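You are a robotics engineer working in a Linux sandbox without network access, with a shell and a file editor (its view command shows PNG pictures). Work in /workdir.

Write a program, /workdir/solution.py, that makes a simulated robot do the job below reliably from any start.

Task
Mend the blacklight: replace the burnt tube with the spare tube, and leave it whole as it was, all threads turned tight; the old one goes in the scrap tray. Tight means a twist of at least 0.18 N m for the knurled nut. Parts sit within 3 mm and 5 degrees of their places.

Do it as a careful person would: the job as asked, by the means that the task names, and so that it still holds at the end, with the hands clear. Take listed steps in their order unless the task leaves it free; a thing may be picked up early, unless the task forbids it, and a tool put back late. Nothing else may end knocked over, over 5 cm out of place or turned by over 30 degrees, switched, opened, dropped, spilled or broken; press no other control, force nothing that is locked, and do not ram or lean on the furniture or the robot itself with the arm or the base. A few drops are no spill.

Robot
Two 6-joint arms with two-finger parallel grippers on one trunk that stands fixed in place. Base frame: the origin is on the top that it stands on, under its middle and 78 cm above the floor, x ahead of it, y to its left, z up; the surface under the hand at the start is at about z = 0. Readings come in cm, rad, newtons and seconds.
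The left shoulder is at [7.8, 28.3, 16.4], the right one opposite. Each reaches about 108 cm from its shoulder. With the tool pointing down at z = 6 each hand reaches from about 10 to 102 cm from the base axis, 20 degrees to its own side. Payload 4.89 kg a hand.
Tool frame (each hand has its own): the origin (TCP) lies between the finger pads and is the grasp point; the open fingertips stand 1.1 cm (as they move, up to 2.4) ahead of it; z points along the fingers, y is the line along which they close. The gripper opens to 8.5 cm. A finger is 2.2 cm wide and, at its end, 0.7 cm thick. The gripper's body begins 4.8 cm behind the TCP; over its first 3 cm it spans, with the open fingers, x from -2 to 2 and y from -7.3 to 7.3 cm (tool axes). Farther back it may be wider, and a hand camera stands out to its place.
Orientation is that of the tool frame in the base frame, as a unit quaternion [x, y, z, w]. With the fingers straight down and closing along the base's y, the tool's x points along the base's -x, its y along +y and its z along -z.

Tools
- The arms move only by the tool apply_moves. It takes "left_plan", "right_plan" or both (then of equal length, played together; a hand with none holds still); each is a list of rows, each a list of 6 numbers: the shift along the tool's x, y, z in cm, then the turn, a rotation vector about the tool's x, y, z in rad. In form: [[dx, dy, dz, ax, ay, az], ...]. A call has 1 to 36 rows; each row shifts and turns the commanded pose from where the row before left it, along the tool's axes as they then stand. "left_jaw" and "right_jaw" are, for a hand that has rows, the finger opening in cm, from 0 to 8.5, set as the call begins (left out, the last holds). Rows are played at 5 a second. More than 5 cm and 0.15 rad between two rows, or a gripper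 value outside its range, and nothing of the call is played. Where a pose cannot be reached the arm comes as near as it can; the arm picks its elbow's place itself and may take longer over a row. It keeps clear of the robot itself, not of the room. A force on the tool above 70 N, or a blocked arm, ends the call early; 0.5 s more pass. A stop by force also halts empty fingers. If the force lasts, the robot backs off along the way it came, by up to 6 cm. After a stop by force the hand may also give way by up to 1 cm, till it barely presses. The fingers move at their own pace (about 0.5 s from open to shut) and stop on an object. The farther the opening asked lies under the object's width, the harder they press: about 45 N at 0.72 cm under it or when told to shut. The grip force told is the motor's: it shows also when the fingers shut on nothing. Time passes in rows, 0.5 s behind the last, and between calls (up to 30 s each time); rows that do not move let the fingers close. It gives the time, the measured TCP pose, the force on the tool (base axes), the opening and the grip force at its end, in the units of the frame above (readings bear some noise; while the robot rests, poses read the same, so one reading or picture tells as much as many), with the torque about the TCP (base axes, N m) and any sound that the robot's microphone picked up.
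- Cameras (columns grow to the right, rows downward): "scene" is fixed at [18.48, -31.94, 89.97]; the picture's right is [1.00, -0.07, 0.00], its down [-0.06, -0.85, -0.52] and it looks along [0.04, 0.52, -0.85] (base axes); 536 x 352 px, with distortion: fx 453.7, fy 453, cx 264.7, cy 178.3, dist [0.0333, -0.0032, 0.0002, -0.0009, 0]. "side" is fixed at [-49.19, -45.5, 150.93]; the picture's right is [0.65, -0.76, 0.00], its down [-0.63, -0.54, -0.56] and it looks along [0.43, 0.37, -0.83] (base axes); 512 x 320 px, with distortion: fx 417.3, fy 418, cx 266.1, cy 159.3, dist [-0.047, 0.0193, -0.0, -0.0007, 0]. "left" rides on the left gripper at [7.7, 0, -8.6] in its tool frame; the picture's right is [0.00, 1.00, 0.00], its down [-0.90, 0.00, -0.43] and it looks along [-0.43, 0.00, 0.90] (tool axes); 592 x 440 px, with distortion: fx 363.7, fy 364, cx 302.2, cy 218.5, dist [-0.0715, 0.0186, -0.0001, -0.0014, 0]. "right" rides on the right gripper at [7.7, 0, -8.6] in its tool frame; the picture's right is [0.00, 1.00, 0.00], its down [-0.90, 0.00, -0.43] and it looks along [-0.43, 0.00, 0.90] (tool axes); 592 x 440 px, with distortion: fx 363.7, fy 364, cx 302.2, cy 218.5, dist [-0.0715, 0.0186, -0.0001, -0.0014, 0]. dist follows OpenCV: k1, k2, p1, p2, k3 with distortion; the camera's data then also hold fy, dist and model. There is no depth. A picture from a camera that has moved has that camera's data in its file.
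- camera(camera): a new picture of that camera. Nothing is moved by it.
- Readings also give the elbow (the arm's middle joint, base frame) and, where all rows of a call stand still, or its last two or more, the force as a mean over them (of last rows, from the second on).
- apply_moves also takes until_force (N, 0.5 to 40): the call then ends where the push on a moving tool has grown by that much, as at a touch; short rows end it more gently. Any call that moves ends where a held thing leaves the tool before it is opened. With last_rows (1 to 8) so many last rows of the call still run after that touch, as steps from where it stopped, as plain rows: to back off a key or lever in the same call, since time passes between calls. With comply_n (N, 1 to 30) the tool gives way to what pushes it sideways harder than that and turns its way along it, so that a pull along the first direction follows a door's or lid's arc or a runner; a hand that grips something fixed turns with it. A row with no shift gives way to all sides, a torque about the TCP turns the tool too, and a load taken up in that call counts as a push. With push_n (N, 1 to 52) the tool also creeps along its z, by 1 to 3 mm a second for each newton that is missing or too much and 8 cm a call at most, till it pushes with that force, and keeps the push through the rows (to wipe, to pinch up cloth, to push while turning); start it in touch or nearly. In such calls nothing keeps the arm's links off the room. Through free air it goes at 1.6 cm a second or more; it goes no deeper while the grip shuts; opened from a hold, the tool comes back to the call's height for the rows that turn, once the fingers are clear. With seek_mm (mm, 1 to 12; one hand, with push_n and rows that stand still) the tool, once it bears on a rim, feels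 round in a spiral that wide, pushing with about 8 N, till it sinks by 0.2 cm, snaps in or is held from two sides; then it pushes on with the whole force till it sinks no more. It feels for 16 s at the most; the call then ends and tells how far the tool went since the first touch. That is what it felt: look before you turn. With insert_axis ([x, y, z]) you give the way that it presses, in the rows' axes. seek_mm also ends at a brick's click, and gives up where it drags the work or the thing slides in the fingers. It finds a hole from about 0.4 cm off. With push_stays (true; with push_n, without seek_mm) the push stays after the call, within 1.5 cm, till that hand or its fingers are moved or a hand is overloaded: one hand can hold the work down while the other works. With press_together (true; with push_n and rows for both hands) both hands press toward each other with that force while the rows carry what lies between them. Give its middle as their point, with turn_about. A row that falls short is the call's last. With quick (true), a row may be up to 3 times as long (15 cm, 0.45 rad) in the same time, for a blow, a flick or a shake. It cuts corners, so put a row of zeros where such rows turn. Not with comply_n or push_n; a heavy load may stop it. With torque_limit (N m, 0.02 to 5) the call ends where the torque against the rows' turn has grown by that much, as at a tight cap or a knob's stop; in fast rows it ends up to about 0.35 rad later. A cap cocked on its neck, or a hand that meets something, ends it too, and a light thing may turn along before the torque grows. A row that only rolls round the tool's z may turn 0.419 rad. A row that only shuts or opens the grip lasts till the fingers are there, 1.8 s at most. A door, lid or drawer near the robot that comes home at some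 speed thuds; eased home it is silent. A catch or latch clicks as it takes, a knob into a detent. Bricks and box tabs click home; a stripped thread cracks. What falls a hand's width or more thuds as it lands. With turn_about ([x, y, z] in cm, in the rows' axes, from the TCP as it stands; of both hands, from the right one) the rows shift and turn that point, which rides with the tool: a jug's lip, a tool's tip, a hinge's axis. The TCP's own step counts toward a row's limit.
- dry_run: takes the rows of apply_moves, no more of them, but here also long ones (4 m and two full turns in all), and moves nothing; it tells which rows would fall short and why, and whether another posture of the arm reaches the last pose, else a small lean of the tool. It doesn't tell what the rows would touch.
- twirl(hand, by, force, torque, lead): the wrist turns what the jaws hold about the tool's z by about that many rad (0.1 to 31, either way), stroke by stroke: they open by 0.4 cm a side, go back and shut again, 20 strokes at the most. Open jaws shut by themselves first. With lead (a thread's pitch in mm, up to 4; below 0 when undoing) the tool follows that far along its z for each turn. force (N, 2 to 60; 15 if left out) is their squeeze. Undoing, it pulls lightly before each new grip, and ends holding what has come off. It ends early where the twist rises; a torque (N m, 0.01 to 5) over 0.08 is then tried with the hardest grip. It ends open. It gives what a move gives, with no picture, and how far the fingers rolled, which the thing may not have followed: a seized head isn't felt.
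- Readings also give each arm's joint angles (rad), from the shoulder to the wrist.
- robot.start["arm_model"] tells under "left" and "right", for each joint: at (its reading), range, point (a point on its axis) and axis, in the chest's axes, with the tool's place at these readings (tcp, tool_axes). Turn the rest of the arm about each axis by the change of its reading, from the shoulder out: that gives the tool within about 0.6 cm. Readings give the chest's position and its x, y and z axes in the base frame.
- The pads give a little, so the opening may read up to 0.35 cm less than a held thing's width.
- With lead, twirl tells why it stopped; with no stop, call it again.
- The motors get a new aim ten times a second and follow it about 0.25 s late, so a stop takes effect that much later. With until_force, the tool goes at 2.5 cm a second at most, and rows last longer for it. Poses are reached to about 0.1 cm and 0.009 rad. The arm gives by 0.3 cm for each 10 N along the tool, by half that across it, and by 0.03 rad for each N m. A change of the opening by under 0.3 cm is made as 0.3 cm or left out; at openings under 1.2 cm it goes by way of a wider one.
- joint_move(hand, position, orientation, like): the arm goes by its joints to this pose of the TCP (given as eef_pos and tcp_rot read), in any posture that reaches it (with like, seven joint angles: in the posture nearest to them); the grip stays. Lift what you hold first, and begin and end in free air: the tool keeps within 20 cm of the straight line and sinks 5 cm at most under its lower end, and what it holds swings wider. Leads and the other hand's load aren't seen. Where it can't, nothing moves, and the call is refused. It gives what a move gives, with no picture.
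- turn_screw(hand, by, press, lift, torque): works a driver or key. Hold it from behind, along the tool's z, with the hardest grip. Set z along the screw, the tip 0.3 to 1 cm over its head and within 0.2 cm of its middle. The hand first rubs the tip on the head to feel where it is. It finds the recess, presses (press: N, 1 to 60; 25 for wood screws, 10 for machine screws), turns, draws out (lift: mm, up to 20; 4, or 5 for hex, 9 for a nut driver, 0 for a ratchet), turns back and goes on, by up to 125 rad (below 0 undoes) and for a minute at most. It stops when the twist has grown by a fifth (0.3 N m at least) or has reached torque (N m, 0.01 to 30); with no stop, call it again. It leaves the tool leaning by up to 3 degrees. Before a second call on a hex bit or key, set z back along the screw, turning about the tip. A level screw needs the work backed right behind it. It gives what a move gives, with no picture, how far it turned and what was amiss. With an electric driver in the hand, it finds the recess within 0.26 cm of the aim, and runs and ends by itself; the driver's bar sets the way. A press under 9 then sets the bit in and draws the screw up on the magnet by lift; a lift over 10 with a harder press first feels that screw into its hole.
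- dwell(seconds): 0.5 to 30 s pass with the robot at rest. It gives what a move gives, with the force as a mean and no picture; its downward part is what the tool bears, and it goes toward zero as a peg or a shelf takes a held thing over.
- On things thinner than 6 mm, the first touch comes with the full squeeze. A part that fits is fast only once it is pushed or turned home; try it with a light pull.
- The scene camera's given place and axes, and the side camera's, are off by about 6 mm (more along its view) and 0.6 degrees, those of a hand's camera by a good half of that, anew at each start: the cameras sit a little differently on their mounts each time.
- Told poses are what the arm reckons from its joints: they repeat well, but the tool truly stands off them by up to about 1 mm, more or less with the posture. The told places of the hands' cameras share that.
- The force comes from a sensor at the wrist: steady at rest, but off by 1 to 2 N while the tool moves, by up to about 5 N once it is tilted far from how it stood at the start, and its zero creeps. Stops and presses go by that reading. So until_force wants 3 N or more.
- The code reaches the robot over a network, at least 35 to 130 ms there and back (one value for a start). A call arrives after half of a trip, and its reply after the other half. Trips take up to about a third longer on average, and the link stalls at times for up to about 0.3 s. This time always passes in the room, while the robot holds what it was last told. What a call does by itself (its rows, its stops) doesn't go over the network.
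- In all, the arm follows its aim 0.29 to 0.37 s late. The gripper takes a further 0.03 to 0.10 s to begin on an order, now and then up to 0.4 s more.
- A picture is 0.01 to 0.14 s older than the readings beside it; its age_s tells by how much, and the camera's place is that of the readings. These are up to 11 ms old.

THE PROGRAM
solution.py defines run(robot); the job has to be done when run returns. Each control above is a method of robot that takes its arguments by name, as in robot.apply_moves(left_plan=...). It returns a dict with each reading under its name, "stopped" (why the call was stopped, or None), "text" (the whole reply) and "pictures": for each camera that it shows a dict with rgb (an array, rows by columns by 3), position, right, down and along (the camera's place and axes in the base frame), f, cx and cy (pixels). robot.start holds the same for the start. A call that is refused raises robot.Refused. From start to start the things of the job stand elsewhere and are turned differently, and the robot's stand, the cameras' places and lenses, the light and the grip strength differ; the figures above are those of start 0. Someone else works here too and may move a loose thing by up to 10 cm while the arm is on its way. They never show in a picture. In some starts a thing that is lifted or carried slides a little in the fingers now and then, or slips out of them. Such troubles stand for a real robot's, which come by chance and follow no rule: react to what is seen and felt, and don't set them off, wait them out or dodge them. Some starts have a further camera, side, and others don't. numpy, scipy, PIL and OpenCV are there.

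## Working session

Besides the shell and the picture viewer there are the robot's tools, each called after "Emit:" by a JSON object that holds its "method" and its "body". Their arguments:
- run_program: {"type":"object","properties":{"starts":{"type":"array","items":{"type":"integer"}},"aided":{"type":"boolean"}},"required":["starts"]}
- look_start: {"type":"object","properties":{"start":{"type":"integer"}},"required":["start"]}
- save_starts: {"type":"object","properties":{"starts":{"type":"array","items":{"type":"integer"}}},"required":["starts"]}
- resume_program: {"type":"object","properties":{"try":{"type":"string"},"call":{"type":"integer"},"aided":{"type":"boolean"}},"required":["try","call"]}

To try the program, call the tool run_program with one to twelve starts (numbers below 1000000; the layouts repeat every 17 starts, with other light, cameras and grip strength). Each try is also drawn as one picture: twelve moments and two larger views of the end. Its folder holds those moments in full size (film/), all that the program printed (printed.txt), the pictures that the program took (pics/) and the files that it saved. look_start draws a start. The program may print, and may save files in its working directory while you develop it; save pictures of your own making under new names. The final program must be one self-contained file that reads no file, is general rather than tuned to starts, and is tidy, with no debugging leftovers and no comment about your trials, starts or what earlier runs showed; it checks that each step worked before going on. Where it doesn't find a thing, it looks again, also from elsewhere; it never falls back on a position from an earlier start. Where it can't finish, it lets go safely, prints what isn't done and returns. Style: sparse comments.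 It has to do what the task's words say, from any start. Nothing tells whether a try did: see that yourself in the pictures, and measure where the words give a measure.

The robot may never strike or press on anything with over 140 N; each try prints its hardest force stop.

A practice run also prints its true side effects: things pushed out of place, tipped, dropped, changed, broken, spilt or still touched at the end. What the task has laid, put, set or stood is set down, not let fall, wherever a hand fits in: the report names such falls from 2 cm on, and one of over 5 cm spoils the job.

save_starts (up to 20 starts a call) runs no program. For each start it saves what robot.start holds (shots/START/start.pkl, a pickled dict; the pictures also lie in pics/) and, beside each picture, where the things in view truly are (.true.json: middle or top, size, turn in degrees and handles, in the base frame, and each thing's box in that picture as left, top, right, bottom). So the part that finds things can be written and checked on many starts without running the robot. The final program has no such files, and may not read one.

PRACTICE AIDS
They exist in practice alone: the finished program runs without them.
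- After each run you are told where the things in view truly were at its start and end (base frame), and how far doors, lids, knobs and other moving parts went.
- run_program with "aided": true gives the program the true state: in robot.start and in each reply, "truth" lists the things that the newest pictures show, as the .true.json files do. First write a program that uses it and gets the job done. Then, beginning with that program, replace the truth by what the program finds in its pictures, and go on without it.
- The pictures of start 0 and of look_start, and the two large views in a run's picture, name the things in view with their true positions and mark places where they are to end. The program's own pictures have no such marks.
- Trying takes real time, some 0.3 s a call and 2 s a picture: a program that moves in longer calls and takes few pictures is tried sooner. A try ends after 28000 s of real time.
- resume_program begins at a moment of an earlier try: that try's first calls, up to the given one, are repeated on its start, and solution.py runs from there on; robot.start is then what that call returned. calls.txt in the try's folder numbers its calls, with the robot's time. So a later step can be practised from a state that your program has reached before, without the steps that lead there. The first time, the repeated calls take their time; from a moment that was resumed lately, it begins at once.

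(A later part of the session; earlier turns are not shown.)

Emit:
{"method": "resume_program", "body": {"try": "002_start3", "call": 14, "aided": true}}

```text
start 3: the program ran to its end; ended at 283 s after 29 calls; force stops 0; side effects: none; picture: runs/003_start3/film.png
truly, at the start (base frame, cm): tube guard middle [18.0, 0.0, 5.0], turned -90.0 degrees; filter pane middle [18.0, 0.0, 5.8], turned -90.0 degrees; lamp bezel middle [18.0, 0.0, 6.7], turned -90.0 degrees; spare tube middle [23.6, 30.1, 1.1], turned -176.0 degrees; knurled nut middle [18.0, 9.0, 7.9], turned -90.0 degrees; knurled nut middle [18.0, -9.0, 7.9], turned -90.0 degrees; scrap top [25.0, -29.0, 0.4], turned -90.0 degrees; leaflet middle [44.3, 1.6, 13.3], turned -82.0 degrees; blacklight housing middle [18.0, 0.0, 3.9], turned -90.0 degrees; tube cradle middle [16.3, 30.0, 1.1], turned -115.0 degrees
truly, at the end (base frame, cm): tube guard middle [17.9, -0.1, 5.0], turned -91.0 degrees; filter pane middle [17.9, -0.1, 5.9], turned -91.0 degrees; lamp bezel middle [17.9, -0.1, 6.7], turned -91.0 degrees; spare tube middle [23.6, 30.1, 1.1], turned -176.0 degrees; knurled nut middle [18.0, 8.9, 7.9], turned -91.0 degrees; knurled nut middle [20.0, -13.1, 1.3], turned -129.0 degrees; scrap top [25.0, -29.0, 0.4], turned -90.0 degrees; blacklight housing middle [17.9, -0.1, 3.9], turned -91.0 degrees; leaflet middle [44.3, 1.6, 13.3], turned -82.0 degrees; scrap tray middle [25.0, -29.0, 1.3], turned -90.0 degrees; tube cradle middle [16.3, 30.0, 1.1], turned -115.0 degrees
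move [18  9 16] t=261.2 p=[10.06, -6.03, 10.44] q=[0.84, 0.534, 0.031, 0.089] F=[0.9, -0.2, 0.8] T=[0.09, 0.15, 0.0] o=4.0 g=0.2 j=[1.204, -0.112, 0.0, 2.335, 2.168, 1.749, -3.063] stop=None
move [18.   9.   9.7] t=262.1 p=[9.96, -6.03, 10.41] q=[0.84, 0.534, 0.031, 0.089] F=[1.0, -0.5, 0.5] T=[0.12, 0.17, 0.02] o=4.0 g=0.0 j=[1.208, -0.11, 0.0, 2.335, 2.168, 1.749, -3.061] stop=None
twirl t=264.7 p=[9.96, -6.03, 10.41] q=[0.84, 0.534, 0.031, 0.089] F=[0.9, -0.3, 0.6] T=[0.09, 0.15, 0.01] o=0.0 g=29.0 j=[1.208, -0.11, 0.0, 2.335, 2.168, 1.749, -3.061] stop=the jaws are shut, and hold nothing
fingers rolled: 0.0 | strokes: 0 | stopped: the jaws are shut, and hold nothing [{'name': 'knurled nut', 'centre': [18.0, 8.9, 7.9], 'size': [2.6, 2.6, 1.6], 'yaw': -91.0, 'tilt': 0, 'foot_top_z': [7.1, 8.7]}, {'name': 'knurled nut', 'centre': [20.0, -13.1, 1.3], 'size': [2.6, 2.6, 1.6], 'yaw': -129.0, 'tilt': 90, 'foot_top_z': [-0.1, 2.7]}]
move [ 9.96 -6.03 13.41] t=266.1 p=[9.96, -5.95, 13.46] q=[0.84, 0.534, 0.029, 0.09] F=[0.6, -0.4, 0.5] T=[0.07, 0.11, -0.01] o=0.0 g=29.2 j=[1.208, -0.161, 0.0, 2.281, 2.059, 1.751, -3.06] stop=None
move [ 9.96 -6.03 13.41] t=267.0 p=[9.87, -5.93, 13.49] q=[0.84, 0.534, 0.029, 0.091] F=[1.3, -0.5, 0.6] T=[0.1, 0.22, -0.02] o=0.0 g=29.8 j=[1.211, -0.161, 0.0, 2.279, 2.056, 1.751, -3.058] stop=None
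move [ 14 -22  14] t=268.0 p=[9.76, -5.92, 13.48] q=[0.838, 0.537, 0.029, 0.091] F=[0.7, -0.6, 0.3] T=[0.13, 0.12, 0.01] o=0.0 g=29.2 j=[1.215, -0.161, 0.0, 2.281, 2.058, 1.751, -3.063] stop=None
move [ 14 -22   4] t=268.9 p=[9.63, -5.99, 13.39] q=[0.838, 0.537, 0.032, 0.094] F=[1.4, 0.1, 0.3] T=[0.01, 0.21, -0.02] o=0.0 g=29.8 j=[1.223, -0.159, 0.0, 2.283, 2.061, 1.759, -3.054] stop=None
move [ 14.  -22.    1.5] t=279.6 p=[4.96, -7.84, 11.19] q=[0.775, 0.613, 0.057, 0.14] F=[1.2, -0.1, 1.1] T=[0.04, 0.24, 0.0] o=0.0 g=29.3 j=[1.407, -0.131, 0.0, 2.335, 2.096, 1.857, -3.058] stop=None
jaw 4 t=280.7 p=[4.96, -7.84, 11.18] q=[0.775, 0.613, 0.057, 0.14] F=[1.2, 0.1, 0.7] T=[0.03, 0.22, -0.01] o=4.0 g=0.0 j=[1.407, -0.131, 0.0, 2.335, 2.098, 1.857, -3.058] stop=None
move [ 14 -22  20] t=281.6 p=[4.96, -7.84, 11.18] q=[0.775, 0.613, 0.057, 0.14] F=[1.2, -0.2, 1.2] T=[0.08, 0.23, 0.01] o=4.0 g=0.0 j=[1.407, -0.131, 0.0, 2.335, 2.098, 1.857, -3.058] stop=None
move [25  0 20] t=282.5 p=[4.96, -7.84, 11.19] q=[0.775, 0.613, 0.057, 0.14] F=[1.2, 0.0, 1.0] T=[0.05, 0.24, 0.0] o=4.0 g=0.1 j=[1.407, -0.131, 0.0, 2.335, 2.098, 1.857, -3.058] stop=None
```

```bash
cd /workdir; R=runs/003_start3; cut -c1-330 $R/printed.txt | head -14; cat $R/calls.txt | tr '\n' ';'| cut -c1-900; python3 - <<'E'
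import pickle,numpy as np
from scipy.spatial.transform import Rotation as Rot
for s in (0,3,6):
  d=pickle.load(open(f'shots/{s}/start.pkl','rb'))
  for h in ('left','right'):
    m=d['arm_model'][h]
    P=np.array(m['point']);A=np.array(m['axis']);T=np.array(m['tcp']);Rt=np.array(m['tool_axes']).T
    q=-np.array(m['at'])
    for i in range(6,-1,-1):
        if i==2: continue
        R=Rot.from_rotvec(A[i]/np.linalg.norm(A[i])*q[i]).as_matrix()
        for j in range(i+1,7):
            P[j]=P[i]+R@(P[j]-P[i]);A[j]=R@A[j]
        T=P[i]+R@(T-P[i]);Rt=R@Rt
    print(s,h,P.round(2).tolist(),A.round(3).tolist(),T.round(2),Rt.round(3).tolist())
E
```

```text
twirl t=164.0 p=[17.86, -9.03, 9.96] q=[0.985, 0.173, -0.004, 0.0] F=[0.4, 0.3, 0.0] T=[-0.03, 0.07, 0.01] o=3.83 g=0.0 j=[0.829, -0.206, 0.0, 2.429, 2.218, 1.566, -2.66] stop=None
fingers rolled: -15.708 | strokes: 6 [{'name': 'knurled nut', 'centre': [18.0, 9.0, 7.9], 'size': [2.6, 2.6, 1.6], 'yaw': -90.0, 'tilt': 0, 'foot_top_z': [7.1, 8.7]}, {'name': 'knurled nut', 'centre': [17.9, -9.0, 8.4], 'size': [2.6, 2.6, 1.6], 'yaw': -72.0, 'tilt': 0, 'foot_top_z': [7.6, 9.2]}]
twirl t=233.1 p=[17.73, -9.04, 10.07] q=[0.717, -0.697, -0.003, 0.003] F=[0.4, 0.0, 0.3] T=[0.02, 0.07, 0.03] o=3.92 g=0.1 j=[0.831, -0.211, 0.0, 2.429, 2.211, 1.566, -0.768] stop=None
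fingers rolled: -7.295 | strokes: 7 [{'name': 'knurled nut', 'centre': [18.0, 8.9, 7.9], 'size': [2.6, 2.6, 1.6], 'yaw': -91.0, 'tilt': 0, 'foot_top_z': [7.1, 8.7]}, {'name': 'knurled nut', 'centre': [17.7, -9.1, 8.4], 'size': [2.6, 2.6, 1.6], 'yaw': -71.0, 'tilt': 0, 'foot_top_z': [7.6, 9.2]}]
twirl t=241.4 p=[17.68, -9.06, 10.55] q=[0.982, 0.187, -0.004, 0.001] F=[0.9, -0.3, -0.1] T=[0.06, 0.11, 0.0] o=2.51 g=37.7 j=[0.834, -0.22, 0.0, 2.419, 2.192, 1.567, -2.684] stop=it has come off its thread and is still held
fingers rolled: -1.92 | strokes: 2 | stopped: it has come off its thread and is still held [{'name': 'knurled nut', 'centre': [18.0, 8.9, 7.9], 'size': [2.6, 2.6, 1.6], 'yaw': -91.0, 'tilt': 0, 'foot_top_z': [7.1, 8.7]}, {'name': 'knurled nut', 'centre': [17.7, -9.1, 8.9], 'size': [2.6, 2.6, 1.6], 'yaw': 39.0, 'tilt': 1, 'foot_t
move [17.68 -9.06 13.55] t=242.9 p=[17.67, -9.05, 13.64] q=[0.982, 0.187, -0.004, 0.001] F=[0.5, -0.3, -0.5] T=[0.04, 0.05, 0.0] o=2.51 g=37.7 j=[0.834, -0.278, 0.0, 2.365, 2.08, 1.567, -2.684] stop=None
move [17.68 -9.06 13.55] t=244.4 p=[17.6, -8.91, 13.55] q=[0.929, 0.371, -0.003, 0.002] F=[0.5, 0.2, 0.4] T=[-0.02, 0.08, 0.0] o=2.51 g=38.1 j=[0.841, -0.272, 0.0, 2.363, 2.084, 1.571, -3.061] stop=None
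move [ 18 -16  13] t=245.4 p=[17.49, -8.89, 13.59] q=[0.927, 0.375, 0.0, 0.004] F=[0.5, 0.2, -0.5] T=[-0.02, 0.08, 0.0] o=2.51 g=37.6 j=[0.85, -0.274, 0.0, 2.365, 2.087, 1.578, -3.061] stop=None
move [ 14 -18   4] t=246.3 p=[17.38, -8.87, 13.58] q=[0.927, 0.375, 0.0, 0.004] F=[0.7, 0.0, -0.3] T=[0.0, 0.1, 0.0] o=2.51 g=38.2 j=[0.852, -0.274, 0.0, 2.365, 2.086, 1.578, -3.058] stop=None
move [ 14.  -18.    1.5] t=258.2 p=[10.15, -6.18, 10.44] q=[0.843, 0.53, 0.027, 0.086] F=[0.9, -0.6, 0.4] T=[0.13, 0.15, 0.01] o=2.51 g=37.6 j=[1.196, -0.115, 0.0, 2.339, 2.164, 1.742, -3.065] stop=None
jaw 4 t=259.4 p=[10.16, -6.18, 10.44] q=[0.843, 0.53, 0.027, 0.086] F=[1.1, -0.8, 0.9] T=[0.16, 0.17, 0.0] o=4.0 g=0.1 j=[1.196, -0.115, 0.0, 2.339, 2.164, 1.742, -3.065] stop=None
move [ 14 -18  16] t=260.3 p=[10.04, -6.14, 10.43] q=[0.843, 0.53, 0.027, 0.086] F=[0.6, -0.6, 0.6] T=[0.14, 0.1, 0.0] o=4.0 g=0.1 j=[1.197, -0.115, 0.0, 2.337, 2.164, 1.742, -3.063] stop=None
move [18  9 16] t=261.2 p=[10.06, -6.03, 10.44] q=[0.84, 0.534, 0.031, 0.089] F=[0.9, -0.2, 0.8] T=[0.09, 0.15, 0.0] o=4.0 g=0.2 j=[1.204, -0.112, 0.0, 2.335, 2.168, 1.749, -3.063] stop=None
1 1.4 s apply_moves;2 1.5 s dry_run;3 1.5 s dry_run;4 4.7 s apply_moves;5 4.7 s camera;6 6.7 s apply_moves;7 6.7 s camera;8 8.1 s apply_moves;9 8.1 s camera;10 9.9 s apply_moves;11 9.9 s camera;12 11.2 s apply_moves;13 11.3 s camera;14 86.7 s twirl;15 164.0 s twirl;16 233.1 s twirl;17 241.4 s twirl;18 241.5 s camera;19 242.9 s apply_moves;20 244.4 s apply_moves;21 244.5 s camera;22 245.4 s apply_moves;23 246.3 s apply_moves;24 254.2 s apply_moves;25 258.2 s apply_moves;26 258.2 s camera;27 259.4 s apply_moves;28 260.3 s apply_moves;29 261.2 s apply_moves;30 262.1 s apply_moves;31 264.7 s twirl;32 264.7 s camera;33 266.1 s apply_moves;34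 267.0 s apply_moves;35 267.1 s camera;36 268.0 s apply_moves;37 268.9 s apply_moves;38 276.8 s apply_moves;39 279.6 s apply_moves;40 280.7 s apply_moves;41 281.6 s apply_moves;42 282.5 s apply_moves;43 282.6 s camera;
0 left [[6.0, 42.0, 0.0], [6.0, 28.2, 0.0], [6.0, 28.2, 0.0], [6.0, 41.3, 42.5], [5.99, 41.3, 81.71], [6.0, 28.6, 81.71], [15.99, 18.59, 81.7]] [[0.0, 0.0, -1.0], [0.0, 1.0, 0.0], [0.0, 0.0, 0.0], [0.0, 1.0, 0.0], [-0.0, -1.0, 0.0], [1.0, -0.0, 0.0], [0.0, 1.0, 0.0]] [15.99  4.39 81.7 ] [[-1.0, 0.0, -0.0], [0.0, 0.0, -1.0], [-0.0, -1.0, -0.0]]
0 right [[6.0, -42.0, 0.0], [6.0, -28.2, 0.0], [6.0, -28.2, 0.0], [6.0, -41.3, 42.5], [6.01, -41.31, 81.7], [6.01, -28.6, 81.7], [16.01, -18.61, 81.7]] [[0.0, 0.0, 1.0], [-0.0, 1.0, 0.0], [0.0, 0.0, 0.0], [-0.0, 1.0, 0.0], [0.0, -1.0, -0.0], [-1.0, 0.0, 0.0], [0.0, 1.0, -0.0]] [16.01 -4.4  81.7 ] [[-1.0, 0.0, 0.0], [0.0, 0.0, 1.0], [0.0, 1.0, -0.0]]
3 left [[6.0, 42.0, 0.0], [6.0, 28.2, 0.0], [6.0, 28.2, 0.0], [5.99, 41.3, 42.51], [5.98, 41.3, 81.71], [5.99, 28.6, 81.71], [15.99, 18.59, 81.71]] [[0.0, 0.0, -1.0], [0.0, 1.0, 0.0], [0.0, 0.0, 0.0], [0.0, 1.0, 0.0], [-0.0, -1.0, 0.0], [1.0, -0.0, 0.0], [-0.0, 1.0, -0.0]] [15.99  4.39 81.71] [[-1.0, 0.0, 0.0], [-0.0, -0.0, -1.0], [-0.0, -1.0, 0.0]]
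3 right [[6.0, -42.0, 0.0], [6.0, -28.2, 0.0], [6.0, -28.2, 0.0], [6.0, -41.3, 42.5], [6.0, -41.3, 81.7], [6.0, -28.6, 81.7], [16.0, -18.6, 81.69]] [[0.0, 0.0, 1.0], [-0.0, 1.0, 0.0], [0.0, 0.0, 0.0], [-0.0, 1.0, -0.0], [0.0, -1.0, 0.0], [-1.0, -0.0, 0.0], [-0.0, 1.0, 0.0]] [16.   -4.39 81.7 ] [[-1.0, -0.0, -0.0], [-0.0, -0.0, 1.0], [-0.0, 1.0, 0.0]]
6 left [[6.0, 42.0, 0.0], [6.0, 28.2, 0.0], [6.0, 28.2, 0.0], [6.0, 41.3, 42.5], [5.99, 41.3, 81.7], [5.99, 28.6, 81.7], [15.99, 18.6, 81.71]] [[0.0, 0.0, -1.0], [0.0, 1.0, 0.0], [0.0, 0.0, 0.0], [0.0, 1.0, 0.0], [-0.0, -1.0, 0.0], [1.0, -0.0, -0.0], [0.0, 1.0, -0.0]] [15.98  4.39 81.71] [[-1.0, -0.0, -0.0], [0.0, -0.0, -1.0], [0.0, -1.0, 0.0]]
6 right [[6.0, -42.0, 0.0], [6.0, -28.2, 0.0], [6.0, -28.2, 0.0], [6.0, -41.3, 42.51], [6.0, -41.3, 81.71], [6.0, -28.6, 81.71], [16.01, -18.59, 81.71]] [[0.0, 0.0, 1.0], [-0.0, 1.0, 0.0], [0.0, 0.0, 0.0], [-0.0, 1.0, 0.0], [0.0, -1.0, -0.0], [-1.0, -0.0, 0.0], [-0.0, 1.0, 0.0]] [16.01 -4.39 81.71] [[-1.0, 0.0, -0.0], [-0.0, -0.0, 1.0], [0.0, 1.0, 0.0]]
```

```bash
cd /workdir; cat > xlib.py <<'E'
import numpy as np, cv2, time
from scipy.spatial.transform import Rotation as Rot
PI=np.pi
SIDE={'right':1,'left':-1}
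def wrap(a): return (a+PI)%(2*PI)-PI
def down(yaw):
    c,s=np.cos(yaw),np.sin(yaw)
    return np.array([[c,s,0],[s,-c,0],[0,0,-1.]])
def rz(a): return Rot.from_rotvec([0,0,a]).as_matrix()
def heading(h,p,R):
    s=SIDE[h]; w=np.array(p)-24.2*R[:,2]-[6,-42*s,0]
    return np.arctan2(w[1],w[0])-s*np.arcsin(min(1,13.4/np.hypot(w[0],w[1])))
def roll_joint(h,p,R):
    s=SIDE[h]; f=heading(h,p,R)
    n=s*np.array([-np.sin(f),np.cos(f),0])
    e=s*np.cross(R[:,2],n)
    return s*np.arctan2(e@R[:,1],-e@R[:,0])*-1
def brief(r):
    return ' | '.join(l for l in r['text'].split('\n') if not l.startswith(('left_','right_','chest','head','t:','right joints','left joints')))
class X:
    def __init__(s,robot):
        s.r=robot; s.last=robot.start; s.n=0
    def pose(s,h):
        return np.array(s.last[h+'_eef_pos']),Rot.from_quat(s.last[h+'_tcp_rot']).as_matrix()
    def rows(s,h,p,R=None,step=4.5,astep=0.14,frm=None):
        p0,R0=frm or s.pose(h)
        R=R0 if R is None else R
        p=np.array(p,float)
        y0=np.arctan2(R0[1,0],R0[0,0]);y1=np.arctan2(R[1,0],R[0,0])
        f0=heading(h,p0,R0);f1=heading(h,p,R)
        dy=wrap(y1-PI-f1)-wrap(y0-PI-f0)+wrap(f1-f0)
        T0=rz(-y0)@R0;T1=rz(-y1)@R
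        rv=Rot.from_matrix(T0.T@T1).as_rotvec()
        n=int(max(1,np.ceil(np.linalg.norm(p-p0)/step),np.ceil((np.linalg.norm(rv)+abs(dy))/astep)))
        out=[];Rc=R0
        for i in range(1,n+1):
            Rn=rz(y0+dy*i/n)@T0@Rot.from_rotvec(rv*i/n).as_matrix()
            out.append([float(v) for v in (*(Rc.T@(p-p0)/n),*Rot.from_matrix(Rc.T@Rn).as_rotvec())]);Rc=Rn
        return out
    def do(s,name,tag='',**k):
        r=getattr(s.r,name)(**k); 
        if 'left_eef_pos' in r: s.last=r
        return r
    def show(s,h,tag=''):
        r=s.last;p,R=s.pose(h)
        print(f"{tag} t={r['t']} p={r[h+'_eef_pos']} yaw={np.arctan2(R[1,0],R[0,0]):.2f} z=({R[0,2]:.3f},{R[1,2]:.3f}) F={r[h+'_contact_force']} T={r[h+'_torque']} o={r[h+'_opening']} g={r[h+'_finger_force']} q7={r[h+'_joint angles'][6]} {brief(r)}")
    def move(s,h,p,R=None,jaw=None,step=4.5,tag='',**k):
        rows=s.rows(h,p,R,step)
        while rows:
            a={h+'_plan':rows[:36]};rows=rows[36:]
            if jaw is not None:a[h+'_jaw']=jaw
            r=s.do('apply_moves',**a,**k)
            if r['stopped']:break
        s.show(h,tag or f'move {np.round(p,2)}')
        if not r['stopped'] and np.linalg.norm(s.pose(h)[0]-p)>1.5 and 'push_n' not in k: raise SystemExit('short')
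        return r
    def roll(s,h,a,dz=0,jaw=None,rate=0.41,tag='',**k):
        n=int(np.ceil(abs(a)/rate))
        kk={h+'_plan':[[0,0,dz/n,0,0,a/n]]*n}
        if jaw is not None: kk[h+'_jaw']=jaw
        r=s.do('apply_moves',**kk,**k); s.show(h,tag or f'roll {a:.2f}'); return r
    def jaw(s,h,w,n=1):
        r=s.do('apply_moves',**{h+'_plan':[[0]*6]*n,h+'_jaw':w}); s.show(h,f'jaw {w}');return r
    def cam(s,c):
        return s.r.camera(camera=c)
    def truth(s,*names):
        for t in s.last['truth']:
            if any(n in t['name'] for n in names): print('    ',t['name'],t.get('centre'),t['yaw'],t.get('tilt'),t.get('size'))
    def get(s,name):
        return [t for t in s.last['truth'] if t['name']==name]
E
cat > m1.py <<'E'
def run(robot):
    x=X(robot)
    h='right'
    p,R=x.pose(h)
    x.move(h,p+[0,0,3],step=1)
    x.move(h,[14,-17,13],down(PI))
    x.cam(h)
    x.move(h,[14,-17,4],down(PI))
    x.move(h,[14,-17,1.5],down(PI),step=0.5,until_force=4)
    x.cam(h)
    x.jaw(h,4)
    x.move(h,[14,-17,16],down(PI))
    c=x.get('knurled nut');c=max(c,key=lambda t:t['centre'][1])['centre']
    x.move(h,[c[0],c[1],16],down(PI))
    x.move(h,[c[0],c[1],9.75],down(PI),step=2)
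    q=x.last[h+'_joint angles'][6]
    print(brief(robot.dry_run(right_plan=[[0,0,0,0,0,(2.9-q)/8]]*8+[[0,0,0,0,0,-5.8/14]]*14)))
    x.roll(h,2.9-q)
    for i in range(6):
        x.jaw(h,2.35)
        x.roll(h,-5.8,dz=-0.1*5.8/2/PI)
        x.truth('nut','housing')
        if i==5: break
        x.jaw(h,3.4)
        x.roll(h,5.8)
    p,R=x.pose(h)
    x.move(h,p+[0,0,1],step=0.25,until_force=4)
    x.truth('nut','housing')
E
cat xlib.py m1.py > solution.py
```

```text
(no output)
```

Emit:
{"method": "resume_program", "body": {"try": "003_start3", "call": 17, "aided": true}}

```text
start 3: the program ran to its end; ended at 316 s after 35 calls; force stops 0; side effects: sw nut0 is still touched; picture: runs/004_start3/film.png
truly, at the start (base frame, cm): tube guard middle [18.0, 0.0, 5.0], turned -90.0 degrees; filter pane middle [18.0, 0.0, 5.8], turned -90.0 degrees; lamp bezel middle [18.0, 0.0, 6.7], turned -90.0 degrees; spare tube middle [23.6, 30.1, 1.1], turned -176.0 degrees; knurled nut middle [18.0, 9.0, 7.9], turned -90.0 degrees; knurled nut middle [18.0, -9.0, 7.9], turned -90.0 degrees; scrap top [25.0, -29.0, 0.4], turned -90.0 degrees; leaflet middle [44.3, 1.6, 13.3], turned -82.0 degrees; blacklight housing middle [18.0, 0.0, 3.9], turned -90.0 degrees; tube cradle middle [16.3, 30.0, 1.1], turned -115.0 degrees
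truly, at the end (base frame, cm): tube guard middle [17.9, -0.1, 5.0], turned -91.0 degrees; filter pane middle [17.9, -0.1, 5.9], turned -91.0 degrees; lamp bezel middle [17.9, -0.1, 6.7], turned -91.0 degrees; spare tube middle [23.6, 30.1, 1.1], turned -176.0 degrees; knurled nut middle [18.0, 8.9, 9.5], turned 94.0 degrees; knurled nut middle [14.0, -17.1, 0.8], turned -163.0 degrees; scrap top [25.0, -29.0, 0.4], turned -90.0 degrees; blacklight housing middle [17.9, -0.1, 3.9], turned -91.0 degrees; leaflet middle [44.3, 1.6, 13.3], turned -82.0 degrees; tube cradle middle [16.3, 30.0, 1.1], turned -115.0 degrees; scrap tray middle [25.0, -29.0, 1.3], turned -90.0 degrees
    blacklight housing [17.9, -0.1, 3.9] -91.0 0 [23.6, 9.6, 7.7]
jaw 3.4 t=286.1 p=[18.1, 8.93, 10.31] yaw=0.83 z=(-0.002,-0.001) F=[0.5, 0.2, 0.4] T=[0.0, 0.07, 0.0] o=3.48 g=0.1 q7=-2.899 
roll 5.80 t=289.9 p=[18.02, 8.9, 10.27] yaw=1.32 z=(0.000,0.003) F=[0.6, 0.1, 0.9] T=[0.0, 0.09, 0.01] o=3.48 g=0.1 q7=2.902 
jaw 2.35 t=291.2 p=[17.99, 8.92, 10.28] yaw=1.32 z=(-0.002,0.003) F=[-3.0, 1.2, 1.1] T=[-0.05, 0.05, 0.03] o=2.57 g=17.6 q7=2.901 
roll -5.80 t=294.9 p=[18.0, 8.95, 10.36] yaw=0.83 z=(0.002,0.001) F=[0.2, 0.6, 0.4] T=[0.03, 0.07, -0.04] o=2.51 g=17.3 q7=-2.892 
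     knurled nut [18.0, 8.9, 8.3] 154.0 0 [2.6, 2.6, 1.6]
     knurled nut [14.0, -17.1, 0.8] -163.0 0 [2.6, 2.6, 1.6]
     blacklight housing [17.9, -0.1, 3.9] -91.0 0 [23.6, 9.6, 7.7]
jaw 3.4 t=296.0 p=[18.01, 8.97, 10.47] yaw=0.83 z=(0.002,0.001) F=[0.6, 0.0, 0.2] T=[0.01, 0.09, 0.0] o=3.48 g=0.1 q7=-2.892 
roll 5.80 t=299.8 p=[18.02, 8.97, 10.43] yaw=1.31 z=(0.001,-0.002) F=[0.4, 0.1, 0.5] T=[0.02, 0.06, -0.01] o=3.48 g=0.1 q7=2.908 
jaw 2.35 t=301.1 p=[18.0, 8.98, 10.44] yaw=1.31 z=(0.000,0.000) F=[-2.7, 0.8, 0.8] T=[0.04, 0.09, 0.01] o=2.57 g=17.9 q7=2.908 
roll -5.80 t=304.8 p=[18.03, 8.97, 10.5] yaw=0.83 z=(0.000,0.000) F=[0.4, 0.9, -0.6] T=[0.02, 0.11, 0.0] o=2.51 g=16.7 q7=-2.892 
     knurled nut [18.0, 8.9, 8.4] 124.0 0 [2.6, 2.6, 1.6]
     knurled nut [14.0, -17.1, 0.8] -163.0 0 [2.6, 2.6, 1.6]
     blacklight housing [17.9, -0.1, 3.9] -91.0 0 [23.6, 9.6, 7.7]
jaw 3.4 t=305.9 p=[18.02, 8.96, 10.62] yaw=0.83 z=(0.000,0.000) F=[0.9, -0.1, 0.4] T=[0.01, 0.12, 0.0] o=3.48 g=0.1 q7=-2.892 
roll 5.80 t=309.6 p=[18.02, 8.96, 10.58] yaw=1.31 z=(0.002,0.001) F=[1.0, 0.2, 0.6] T=[-0.01, 0.15, -0.01] o=3.48 g=0.0 q7=2.908 
jaw 2.35 t=311.0 p=[18.0, 8.97, 10.59] yaw=1.32 z=(-0.001,0.002) F=[-2.5, 0.8, 0.6] T=[0.04, 0.13, 0.02] o=2.57 g=17.5 q7=2.906 
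roll -5.80 t=314.7 p=[18.04, 8.95, 10.69] yaw=0.84 z=(0.004,0.002) F=[0.8, 0.6, 0.2] T=[-0.02, 0.13, 0.0] o=2.51 g=16.6 q7=-2.897 
     knurled nut [18.0, 8.9, 8.5] 94.0 0 [2.6, 2.6, 1.6]
     knurled nut [14.0, -17.1, 0.8] -163.0 0 [2.6, 2.6, 1.6]
     blacklight housing [17.9, -0.1, 3.9] -91.0 0 [23.6, 9.6, 7.7]
move [18.04  8.95 11.69] t=316.2 p=[18.01, 8.94, 11.72] yaw=0.83 z=(0.004,0.002) F=[0.6, -0.1, -0.7] T=[0.03, 0.09, 0.01] o=2.51 g=17.0 q7=-2.896 
     knurled nut [18.0, 8.9, 9.5] 94.0 0 [2.6, 2.6, 1.6]
     knurled nut [14.0, -17.1, 0.8] -163.0 0 [2.6, 2.6, 1.6]
     blacklight housing [17.9, -0.1, 3.9] -91.0 0 [23.6, 9.6, 7.7]
```

```bash
cd /workdir; cut -c1-250 runs/004_start3/printed.txt
```

```text
move [17.7  -9.04 13.56] t=242.8 p=[17.67, -9.06, 13.64] yaw=0.38 z=(-0.006,-0.003) F=[0.3, -0.2, -0.4] T=[0.03, 0.04, 0.0] o=2.51 g=38.1 q7=-2.684 
move [ 14 -17  13] t=248.7 p=[14.04, -16.98, 13.01] yaw=-3.14 z=(-0.004,0.002) F=[0.3, 0.4, -0.1] T=[-0.05, 0.05, -0.01] o=2.51 g=37.7 q7=0.721 
move [ 14 -17   4] t=250.1 p=[14.03, -17.06, 4.05] yaw=-3.14 z=(0.004,-0.004) F=[0.1, -0.3, -0.2] T=[0.08, 0.01, 0.02] o=2.51 g=37.6 q7=0.724 
move [ 14.  -17.    1.5] t=251.9 p=[14.03, -17.01, 2.44] yaw=-3.14 z=(0.002,-0.004) F=[0.0, 0.5, 1.6] T=[0.01, 0.0, 0.02] o=2.51 g=37.9 q7=0.724 stopped in row 6 (right hand): the force on the tool changed by as much as was asked; the commanded pose 
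jaw 4 t=253.1 p=[14.03, -17.02, 2.43] yaw=-3.14 z=(0.004,0.006) F=[0.2, 0.2, 0.7] T=[-0.03, 0.03, 0.01] o=4.0 g=0.0 q7=0.719 
move [ 14 -17  16] t=254.7 p=[14.05, -16.9, 15.97] yaw=3.14 z=(-0.002,0.000) F=[0.3, 0.0, 0.5] T=[0.02, 0.04, -0.02] o=4.0 g=0.0 q7=0.731 
move [18.   8.9 16. ] t=256.7 p=[17.9, 8.9, 15.84] yaw=-3.14 z=(-0.004,-0.008) F=[-0.1, -0.2, 0.3] T=[0.05, -0.03, 0.01] o=4.0 g=0.1 q7=1.08 
move [18.    8.9   9.75] t=258.2 p=[18.01, 8.91, 9.79] yaw=-3.14 z=(-0.004,0.002) F=[0.6, -0.3, 1.2] T=[0.08, 0.09, 0.01] o=4.0 g=0.1 q7=1.077 
every row is in reach
roll 1.82 t=260.0 p=[18.02, 8.9, 9.78] yaw=1.32 z=(-0.003,0.000) F=[0.6, 0.0, 0.4] T=[0.04, 0.09, 0.0] o=4.0 g=0.0 q7=2.904 
jaw 2.35 t=261.3 p=[17.94, 8.94, 9.8] yaw=1.32 z=(0.000,0.000) F=[-3.7, 1.0, 0.8] T=[0.04, 0.03, 0.02] o=2.51 g=17.6 q7=2.906 
roll -5.80 t=265.0 p=[17.93, 8.93, 9.91] yaw=0.83 z=(0.000,0.000) F=[-3.2, 1.5, 0.2] T=[0.01, 0.03, -0.02] o=2.51 g=17.6 q7=-2.887 
     knurled nut [18.0, 8.9, 8.0] -119.0 0 [2.6, 2.6, 1.6]
     knurled nut [14.0, -17.1, 0.8] -163.0 0 [2.6, 2.6, 1.6]
     blacklight housing [17.9, -0.1, 3.9] -91.0 0 [23.6, 9.6, 7.7]
jaw 3.4 t=266.2 p=[18.04, 8.91, 9.99] yaw=0.84 z=(0.000,0.000) F=[0.7, 0.4, 0.8] T=[-0.03, 0.11, 0.01] o=3.48 g=0.1 q7=-2.899 
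roll 5.80 t=269.9 p=[18.06, 8.93, 9.95] yaw=1.32 z=(0.003,-0.000) F=[0.9, 0.2, 0.4] T=[-0.02, 0.13, 0.0] o=3.48 g=0.1 q7=2.906 
jaw 2.35 t=271.2 p=[17.97, 8.97, 9.94] yaw=1.32 z=(-0.003,0.000) F=[-2.6, 0.6, 0.6] T=[0.02, 0.09, 0.01] o=2.51 g=17.5 q7=2.904 
roll -5.80 t=275.1 p=[18.01, 8.95, 10.04] yaw=0.83 z=(0.002,0.001) F=[-3.2, 1.5, -1.1] T=[0.02, -0.04, -0.03] o=2.51 g=17.4 q7=-2.894 
     knurled nut [18.0, 8.9, 8.1] -147.0 0 [2.6, 2.6, 1.6]
     knurled nut [14.0, -17.1, 0.8] -163.0 0 [2.6, 2.6, 1.6]
     blacklight housing [17.9, -0.1, 3.9] -91.0 0 [23.6, 9.6, 7.7]
jaw 3.4 t=276.2 p=[18.1, 8.94, 10.14] yaw=0.83 z=(0.002,0.001) F=[0.0, 0.0, 0.6] T=[0.03, 0.01, 0.0] o=3.48 g=0.1 q7=-2.897 
roll 5.80 t=280.0 p=[18.05, 8.92, 10.05] yaw=1.32 z=(0.004,0.001) F=[0.6, -0.4, 0.9] T=[0.09, 0.09, 0.01] o=3.48 g=0.0 q7=2.908 
jaw 2.35 t=281.3 p=[17.98, 8.93, 10.11] yaw=1.32 z=(0.002,0.001) F=[-3.1, 0.5, 0.7] T=[0.05, 0.07, 0.0] o=2.51 g=17.6 q7=2.906 
roll -5.80 t=285.0 p=[17.99, 8.95, 10.21] yaw=0.83 z=(-0.002,-0.001) F=[-2.7, 1.4, 0.1] T=[-0.01, 0.12, -0.01] o=2.51 g=17.2 q7=-2.896 
     knurled nut [18.0, 8.9, 8.2] -175.0 0 [2.6, 2.6, 1.6]
     knurled nut [14.0, -17.1, 0.8] -163.0 0 [2.6, 2.6, 1.6]
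     blacklight housing [17.9, -0.1, 3.9] -91.0 0 [23.6, 9.6, 7.7]
jaw 3.4 t=286.1 p=[18.1, 8.93, 10.31] yaw=0.83 z=(-0.002,-0.001) F=[0.5, 0.2, 0.4] T=[0.0, 0.07, 0.0] o=3.48 g=0.1 q7=-2.899 
roll 5.80 t=289.9 p=[18.02, 8.9, 10.27] yaw=1.32 z=(0.000,0.003) F=[0.6, 0.1, 0.9] T=[0.0, 0.09, 0.01] o=3.48 g=0.1 q7=2.902 
jaw 2.35 t=291.2 p=[17.99, 8.92, 10.28] yaw=1.32 z=(-0.002,0.003) F=[-3.0, 1.2, 1.1] T=[-0.05, 0.05, 0.03] o=2.57 g=17.6 q7=2.901 
roll -5.80 t=294.9 p=[18.0, 8.95, 10.36] yaw=0.83 z=(0.002,0.001) F=[0.2, 0.6, 0.4] T=[0.03, 0.07, -0.04] o=2.51 g=17.3 q7=-2.892 
     knurled nut [18.0, 8.9, 8.3] 154.0 0 [2.6, 2.6, 1.6]
     knurled nut [14.0, -17.1, 0.8] -163.0 0 [2.6, 2.6, 1.6]
     blacklight housing [17.9, -0.1, 3.9] -91.0 0 [23.6, 9.6, 7.7]
jaw 3.4 t=296.0 p=[18.01, 8.97, 10.47] yaw=0.83 z=(0.002,0.001) F=[0.6, 0.0, 0.2] T=[0.01, 0.09, 0.0] o=3.48 g=0.1 q7=-2.892 
roll 5.80 t=299.8 p=[18.02, 8.97, 10.43] yaw=1.31 z=(0.001,-0.002) F=[0.4, 0.1, 0.5] T=[0.02, 0.06, -0.01] o=3.48 g=0.1 q7=2.908 
jaw 2.35 t=301.1 p=[18.0, 8.98, 10.44] yaw=1.31 z=(0.000,0.000) F=[-2.7, 0.8, 0.8] T=[0.04, 0.09, 0.01] o=2.57 g=17.9 q7=2.908 
roll -5.80 t=304.8 p=[18.03, 8.97, 10.5] yaw=0.83 z=(0.000,0.000) F=[0.4, 0.9, -0.6] T=[0.02, 0.11, 0.0] o=2.51 g=16.7 q7=-2.892 
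     knurled nut [18.0, 8.9, 8.4] 124.0 0 [2.6, 2.6, 1.6]
     knurled nut [14.0, -17.1, 0.8] -163.0 0 [2.6, 2.6, 1.6]
     blacklight housing [17.9, -0.1, 3.9] -91.0 0 [23.6, 9.6, 7.7]
jaw 3.4 t=305.9 p=[18.02, 8.96, 10.62] yaw=0.83 z=(0.000,0.000) F=[0.9, -0.1, 0.4] T=[0.01, 0.12, 0.0] o=3.48 g=0.1 q7=-2.892 
roll 5.80 t=309.6 p=[18.02, 8.96, 10.58] yaw=1.31 z=(0.002,0.001) F=[1.0, 0.2, 0.6] T=[-0.01, 0.15, -0.01] o=3.48 g=0.0 q7=2.908 
jaw 2.35 t=311.0 p=[18.0, 8.97, 10.59] yaw=1.32 z=(-0.001,0.002) F=[-2.5, 0.8, 0.6] T=[0.04, 0.13, 0.02] o=2.57 g=17.5 q7=2.906 
roll -5.80 t=314.7 p=[18.04, 8.95, 10.69] yaw=0.84 z=(0.004,0.002) F=[0.8, 0.6, 0.2] T=[-0.02, 0.13, 0.0] o=2.51 g=16.6 q7=-2.897 
     knurled nut [18.0, 8.9, 8.5] 94.0 0 [2.6, 2.6, 1.6]
     knurled nut [14.0, -17.1, 0.8] -163.0 0 [2.6, 2.6, 1.6]
     blacklight housing [17.9, -0.1, 3.9] -91.0 0 [23.6, 9.6, 7.7]
move [18.04  8.95 11.69] t=316.2 p=[18.01, 8.94, 11.72] yaw=0.83 z=(0.004,0.002) F=[0.6, -0.1, -0.7] T=[0.03, 0.09, 0.01] o=2.51 g=17.0 q7=-2.896 
     knurled nut [18.0, 8.9, 9.5] 94.0 0 [2.6, 2.6, 1.6]
     knurled nut [14.0, -17.1, 0.8] -163.0 0 [2.6, 2.6, 1.6]
     blacklight housing [17.9, -0.1, 3.9] -91.0 0 [23.6, 9.6, 7.7]
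```

```bash
cd /workdir; cat >> xlib.py <<'E'
def tip(w): return np.sqrt(5.7**2-(w/2-0.5)**2)-3.22
E
cat > m1.py <<'E'
def run(robot):
    x=X(robot)
    h='right'
    nuts=sorted([t['centre'] for t in x.get('knurled nut')],key=lambda c:c[1])
    L=np.mean(nuts,0)
    for a in ('left','right'):
        p,R=x.pose(a); x.move(a,[p[0],p[1],38],R)
    x.move('left',[30,66,38],down(-2.2))
    x.move(h,[L[0]+4,L[1],38],down(PI)); x.cam(h)
    x.move(h,[L[0]+4,L[1],25],down(PI)); x.cam(h)
    def stroke(a,dz,jaw,quick=False):
        n=int(np.ceil(abs(a)/(0.62 if quick else 0.418)))
        k={'quick':True} if quick else {}
        x.do('apply_moves',right_plan=[[0]*6]+[[0,0,dz/n,0,0,a/n]]*n,right_jaw=jaw,**k)
    quick=True
    for k,c in enumerate(nuts):
        x.move(h,[c[0],c[1],16],down(PI),jaw=3.6)
        x.move(h,[c[0],c[1],9.75],down(PI),step=2.5)
        q=x.last[h+'_joint angles'][6]
        print(brief(robot.dry_run(right_plan=[[0,0,0,0,0,(2.9-q)/8]]*8+[[0,0,0,0,0,-5.8/14]]*14)))
        x.roll(h,2.9-q)
        for i in range(6):
            stroke(-5.8,-0.092,2.35)
            if i in(0,5):x.show(h,'undo')
            if i==5: break
            try: stroke(5.8,0,3.4,quick)
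            except robot.Refused as e:
                print('refused',e); quick=False; stroke(5.8,0,3.4)
            if i==0:x.show(h,'back')
        p,R=x.pose(h)
        x.move(h,p+[0,0,1],step=0.5,until_force=4)
        x.move(h,p+[0,0,3])
        g=[L[0]-3,L[1]-17-5*k]
        x.move(h,[*g,13.5],down(-PI/2)); x.cam(h)
        x.move(h,[*g,3.5],down(-PI/2))
        x.move(h,[*g,2],step=0.5,until_force=4)
        x.move(h,[*g,16],jaw=3.6)
    x.truth('nut','housing')
    z0=0
    for name,w,zb in (('bezel',4.4,6.3),('pane',5.0,5.4),('guard',5.6,4.6)):
        x.move(h,[L[0],L[1]+3,20],down(-PI/2),jaw=w+1.0); x.cam(h)
        x.move(h,[L[0],L[1]+2,zb+0.2+tip(w)],step=3)
        x.jaw(h,w-0.3); x.cam(h)
        x.move(h,[L[0],L[1]+2,zb+0.2+tip(w)+4],step=1,until_force=6); x.cam(h)
        x.truth(name,'housing')
        x.move(h,[L[0]+9.5,L[1]+2,zb+0.2+tip(w)+4])
        x.move(h,[L[0]+9.5,L[1]+2,z0+1+tip(w)])
        x.move(h,[L[0]+9.5,L[1]+2,z0-0.5+tip(w)],step=0.5,until_force=4)
        x.jaw(h,w+1)
        x.move(h,[L[0]+9.5,L[1]+3,20]); x.cam(h)
        x.truth(name,'housing')
        z0+=0.85
    x.move(h,[L[0],L[1]+3,20],jaw=2.4); x.cam(h)
    x.move(h,[L[0]+4,L[1],14],down(PI)); x.cam(h)
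    x.move(h,[L[0],L[1]+4,11],down(-PI/2)); x.cam(h)
    x.truth('')
    t=x.get('burnt tube')
    if t:
        c=t[0]['centre']
        x.move(h,[c[0],c[1],8],step=2)
        x.move(h,[c[0],c[1],c[2]+1.8],step=0.5,until_force=5); x.cam(h)
        x.jaw(h,1.3); x.cam(h)
        for i in range(6):
            p,R=x.pose(h)
            x.move(h,p+[0,0,0.3],step=0.3); x.truth('burnt','housing')
            if x.get('blacklight housing') and x.get('blacklight housing')[0]['centre'][2]>4.1: break
        x.cam(h)
E
cat xlib.py m1.py > solution.py
```

```text
(no output)
```

Emit:
{"method": "run_program", "body": {"starts": [3,1], "aided": true}}

```text
start 3: the program crashed; ended at 131 s after 50 calls; force stops 0; side effects: sw nut0 is still touched; picture: runs/005_start3/film.png
truly, at the start (base frame, cm): tube guard middle [18.0, 0.0, 5.0], turned -90.0 degrees; filter pane middle [18.0, 0.0, 5.8], turned -90.0 degrees; lamp bezel middle [18.0, 0.0, 6.7], turned -90.0 degrees; spare tube middle [23.6, 30.1, 1.1], turned -176.0 degrees; knurled nut middle [18.0, 9.0, 7.9], turned -90.0 degrees; knurled nut middle [18.0, -9.0, 7.9], turned -90.0 degrees; scrap top [25.0, -29.0, 0.4], turned -90.0 degrees; leaflet middle [44.3, 1.6, 13.3], turned -82.0 degrees; blacklight housing middle [18.0, 0.0, 3.9], turned -90.0 degrees; tube cradle middle [16.3, 30.0, 1.1], turned -115.0 degrees
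truly, at the end (base frame, cm): tube guard middle [18.0, 0.0, 5.0], turned -90.0 degrees; filter pane middle [18.0, 0.0, 5.9], turned -90.0 degrees; lamp bezel middle [18.0, 0.0, 6.7], turned -90.0 degrees; spare tube middle [23.6, 30.1, 1.1], turned -176.0 degrees; knurled nut middle [15.1, -21.9, 4.0], turned -44.0 degrees; knurled nut middle [15.0, -17.0, 0.8], turned -16.0 degrees; scrap top [25.0, -29.0, 0.4], turned -90.0 degrees; scrap tray middle [25.0, -29.0, 1.3], turned -90.0 degrees; blacklight housing middle [18.0, 0.0, 3.9], turned -90.0 degrees; leaflet middle [44.3, 1.6, 13.3], turned -82.0 degrees
.001) F=[0.1, -0.6, -0.4] T=[0.11, 0.03, 0.01] o=2.57 g=16.9 q7=-2.899 
move [18.01 -9.01 13.57] t=64.6 p=[17.98, -9.03, 13.6] yaw=0.59 z=(0.002,-0.001) F=[0.4, 0.1, -0.8] T=[0.0, 0.08, 0.01] o=2.57 g=17.2 q7=-2.899 
move [ 15.  -17.   13.5] t=68.5 p=[15.02, -17.02, 13.43] yaw=-1.57 z=(0.000,0.000) F=[-0.2, -0.1, 0.1] T=[0.03, 0.0, 0.0] o=2.57 g=17.6 q7=-0.876 
move [ 15.  -17.    3.5] t=69.9 p=[15.06, -16.98, 3.51] yaw=-1.57 z=(0.000,-0.000) F=[0.1, -0.4, 0.0] T=[0.07, 0.03, 0.01] o=2.57 g=17.7 q7=-0.876 
move [ 15. -17.   2.] t=71.3 p=[14.99, -16.94, 2.84] yaw=-1.57 z=(0.000,-0.000) F=[0.3, -0.4, 0.0] T=[0.09, 0.03, 0.0] o=2.51 g=17.1 q7=-0.874 stopped in row 4 (right hand): the force on the tool changed by as much as was asked; the commanded pose now lies on the row's line, as far along as the tool got
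move [ 15. -17.  16.] t=72.6 p=[14.95, -17.13, 15.99] yaw=-1.57 z=(0.001,0.001) F=[0.4, -0.2, 0.0] T=[0.03, 0.06, 0.0] o=3.56 g=0.0 q7=-0.88 
move [18.  9. 16.] t=75.7 p=[18.0, 9.07, 15.97] yaw=3.14 z=(0.002,-0.006) F=[0.3, -0.6, 0.1] T=[0.11, 0.04, 0.0] o=3.56 g=0.1 q7=1.087 
move [18.    9.    9.75] t=77.0 p=[18.02, 9.04, 9.81] yaw=3.14 z=(-0.008,0.006) F=[0.3, -0.1, 0.8] T=[0.03, 0.06, 0.02] o=3.56 g=0.1 q7=1.08 
every row is in reach
roll 1.82 t=78.9 p=[18.02, 9.03, 9.78] yaw=1.32 z=(-0.004,0.005) F=[0.9, -0.1, 0.5] T=[0.03, 0.14, 0.02] o=3.56 g=0.0 q7=2.896 
undo t=83.1 p=[18.01, 9.02, 9.86] yaw=0.84 z=(-0.001,0.002) F=[-0.1, 0.5, -1.2] T=[-0.02, 0.05, -0.02] o=2.51 g=17.9 q7=-2.899 
back t=87.0 p=[18.06, 9.0, 9.88] yaw=1.32 z=(-0.002,0.006) F=[0.2, -0.2, 0.1] T=[0.03, 0.04, 0.0] o=3.48 g=0.1 q7=2.899 
undo t=123.4 p=[18.07, 9.05, 10.59] yaw=0.84 z=(-0.003,0.001) F=[0.4, 0.1, 0.7] T=[0.0, 0.06, 0.0] o=2.51 g=17.1 q7=-2.902 
move [18.07  9.05 11.59] t=124.5 p=[18.07, 9.05, 11.59] yaw=0.84 z=(-0.003,0.001) F=[0.3, -0.2, -0.8] T=[0.04, 0.04, 0.0] o=2.51 g=17.1 q7=-2.901 
move [18.07  9.05 13.59] t=125.4 p=[18.03, 9.04, 13.63] yaw=0.84 z=(-0.003,0.001) F=[0.0, 0.0, -0.5] T=[0.0, 0.01, -0.01] o=2.51 g=16.5 q7=-2.901 
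move [ 15.  -22.   13.5] t=129.8 p=[15.11, -21.97, 13.34] yaw=-1.57 z=(-0.001,-0.001) F=[0.4, 0.2, -0.5] T=[-0.02, 0.06, 0.01] o=2.51 g=17.6 q7=-1.086 
move [ 15.  -22.    3.5] t=131.2 p=[15.06, -21.99, 6.03] yaw=-1.57 z=(-0.001,0.001) F=[0.1, -0.2, -0.1] T=[0.04, 0.01, 0.01] o=2.51 g=17.3 q7=-1.089 right hand out of reach, approached as far as the arm can: row 3 (row 3: the arm would meet the robot's body; short by 2.5 cm and 0.0 rad)
short

start 1: the program ran to its end; ended at 193 s after 109 calls; force stops 0; side effects: none; picture: runs/005_start1/film.png
truly, at the start (base frame, cm): tube guard middle [13.0, 5.0, 5.0], turned -90.0 degrees; filter pane middle [13.0, 5.0, 5.8], turned -90.0 degrees; lamp bezel middle [13.0, 5.0, 6.7], turned -90.0 degrees; spare tube middle [24.8, 26.2, 1.2], turned -41.0 degrees; knurled nut middle [13.0, 14.0, 7.9], turned -90.0 degrees; knurled nut middle [13.0, -4.0, 7.9], turned -90.0 degrees; scrap top [20.0, -24.0, 0.4], turned -90.0 degrees; leaflet middle [39.1, -4.9, 13.3], turned -96.0 degrees
truly, at the end (base frame, cm): tube guard middle [22.5, 5.1, 2.1], turned -90.0 degrees; filter pane middle [22.5, 5.1, 1.3], turned -90.0 degrees; lamp bezel middle [22.5, 5.0, 0.4], turned -90.0 degrees; spare tube middle [24.8, 26.2, 1.2], turned -41.0 degrees; knurled nut middle [9.9, -17.1, 0.8], turned -45.0 degrees; knurled nut middle [9.9, -12.0, 0.8], turned -45.0 degrees; burnt tube middle [13.0, 5.0, 3.2], turned -90.0 degrees; scrap top [20.0, -24.0, 0.4], turned -90.0 degrees; blacklight housing middle [13.0, 5.0, 3.9], turned -90.0 degrees; tube cradle middle [19.3, 29.9, 1.1], turned -122.0 degrees; leaflet middle [39.1, -4.9, 13.3], turned -96.0 degrees; scrap tray middle [20.0, -24.0,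 1.3], turned -90.0 degrees
6, 1.6, 1.6]
     scrap None -90.0 None [20.2, 9.2]
     blacklight housing [13.0, 5.0, 3.9] -90.0 0 [23.6, 9.6, 7.7]
     tube cradle [19.3, 29.9, 1.1] -122.0 0 [13.0, 5.0, 2.1]
     leaflet [39.1, -4.9, 13.3] -96.0 0 [42.0, 19.3, 26.5]
     scrap tray [20.0, -24.0, 1.3] -90.0 0 [21.0, 10.0, 2.6]
move [13.  5.  8.] t=184.9 p=[12.95, 5.04, 8.06] yaw=-1.56 z=(0.004,-0.001) F=[0.3, 0.6, 0.1] T=[-0.07, 0.06, 0.0] o=2.44 g=0.1 q7=-0.436 
move [13.  5.  5.] t=186.8 p=[13.04, 5.02, 6.07] yaw=-1.57 z=(0.003,-0.003) F=[0.3, 1.0, 0.9] T=[-0.01, 0.01, 0.03] o=2.41 g=0.1 q7=-0.438 stopped in row 7 (right hand): the force on the tool changed by as much as was asked; the commanded pose now lies on the row's line, as far along as the tool got
jaw 1.3 t=187.9 p=[13.04, 5.02, 6.06] yaw=-1.57 z=(0.003,-0.003) F=[-0.1, 0.6, 0.2] T=[-0.08, -0.03, 0.03] o=1.33 g=0.0 q7=-0.438 
move [13.04  5.02  6.36] t=188.8 p=[13.05, 5.02, 6.37] yaw=-1.57 z=(0.003,-0.003) F=[0.0, 0.2, -0.1] T=[-0.02, -0.02, 0.01] o=1.33 g=0.1 q7=-0.438 
     burnt tube [13.0, 5.0, 3.2] -90.0 0 [14.6, 1.6, 1.6]
     blacklight housing [13.0, 5.0, 3.9] -90.0 0 [23.6, 9.6, 7.7]
move [13.05  5.02  6.67] t=189.7 p=[13.04, 5.03, 6.68] yaw=-1.57 z=(0.003,-0.003) F=[0.0, 0.1, -0.6] T=[0.0, -0.01, 0.01] o=1.33 g=0.1 q7=-0.438 
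     burnt tube [13.0, 5.0, 3.2] -90.0 0 [14.6, 1.6, 1.6]
     blacklight housing [13.0, 5.0, 3.9] -90.0 0 [23.6, 9.6, 7.7]
move [13.04  5.03  6.98] t=190.5 p=[13.03, 4.99, 6.98] yaw=-1.57 z=(0.003,-0.003) F=[0.1, 0.5, -0.5] T=[-0.08, 0.01, 0.01] o=1.33 g=0.0 q7=-0.438 
     burnt tube [13.0, 5.0, 3.2] -90.0 0 [14.6, 1.6, 1.6]
     blacklight housing [13.0, 5.0, 3.9] -90.0 0 [23.6, 9.6, 7.7]
move [13.03  4.99  7.28] t=191.4 p=[13.01, 5.02, 7.28] yaw=-1.57 z=(0.003,-0.003) F=[0.0, 0.4, -0.5] T=[-0.07, -0.01, 0.02] o=1.33 g=0.0 q7=-0.438 
     burnt tube [13.0, 5.0, 3.2] -90.0 0 [14.6, 1.6, 1.6]
     blacklight housing [13.0, 5.0, 3.9] -90.0 0 [23.6, 9.6, 7.7]
move [13.01  5.02  7.58] t=192.2 p=[13.03, 5.03, 7.61] yaw=-1.57 z=(0.003,-0.003) F=[-0.2, 0.1, -0.8] T=[-0.02, -0.03, -0.01] o=1.33 g=0.1 q7=-0.438 
     burnt tube [13.0, 5.0, 3.2] -90.0 0 [14.6, 1.6, 1.6]
     blacklight housing [13.0, 5.0, 3.9] -90.0 0 [23.6, 9.6, 7.7]
move [13.03  5.03  7.91] t=193.1 p=[13.03, 5.01, 7.89] yaw=-1.57 z=(0.003,-0.003) F=[0.1, 0.2, -0.7] T=[-0.04, 0.0, -0.02] o=1.33 g=0.1 q7=-0.438 
     burnt tube [13.0, 5.0, 3.2] -90.0 0 [14.6, 1.6, 1.6]
     blacklight housing [13.0, 5.0, 3.9] -90.0 0 [23.6, 9.6, 7.7]
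```

```bash
cd /workdir; ls runs
```

```text
002_start3
003_start3
004_start3
005_start1
005_start3
```

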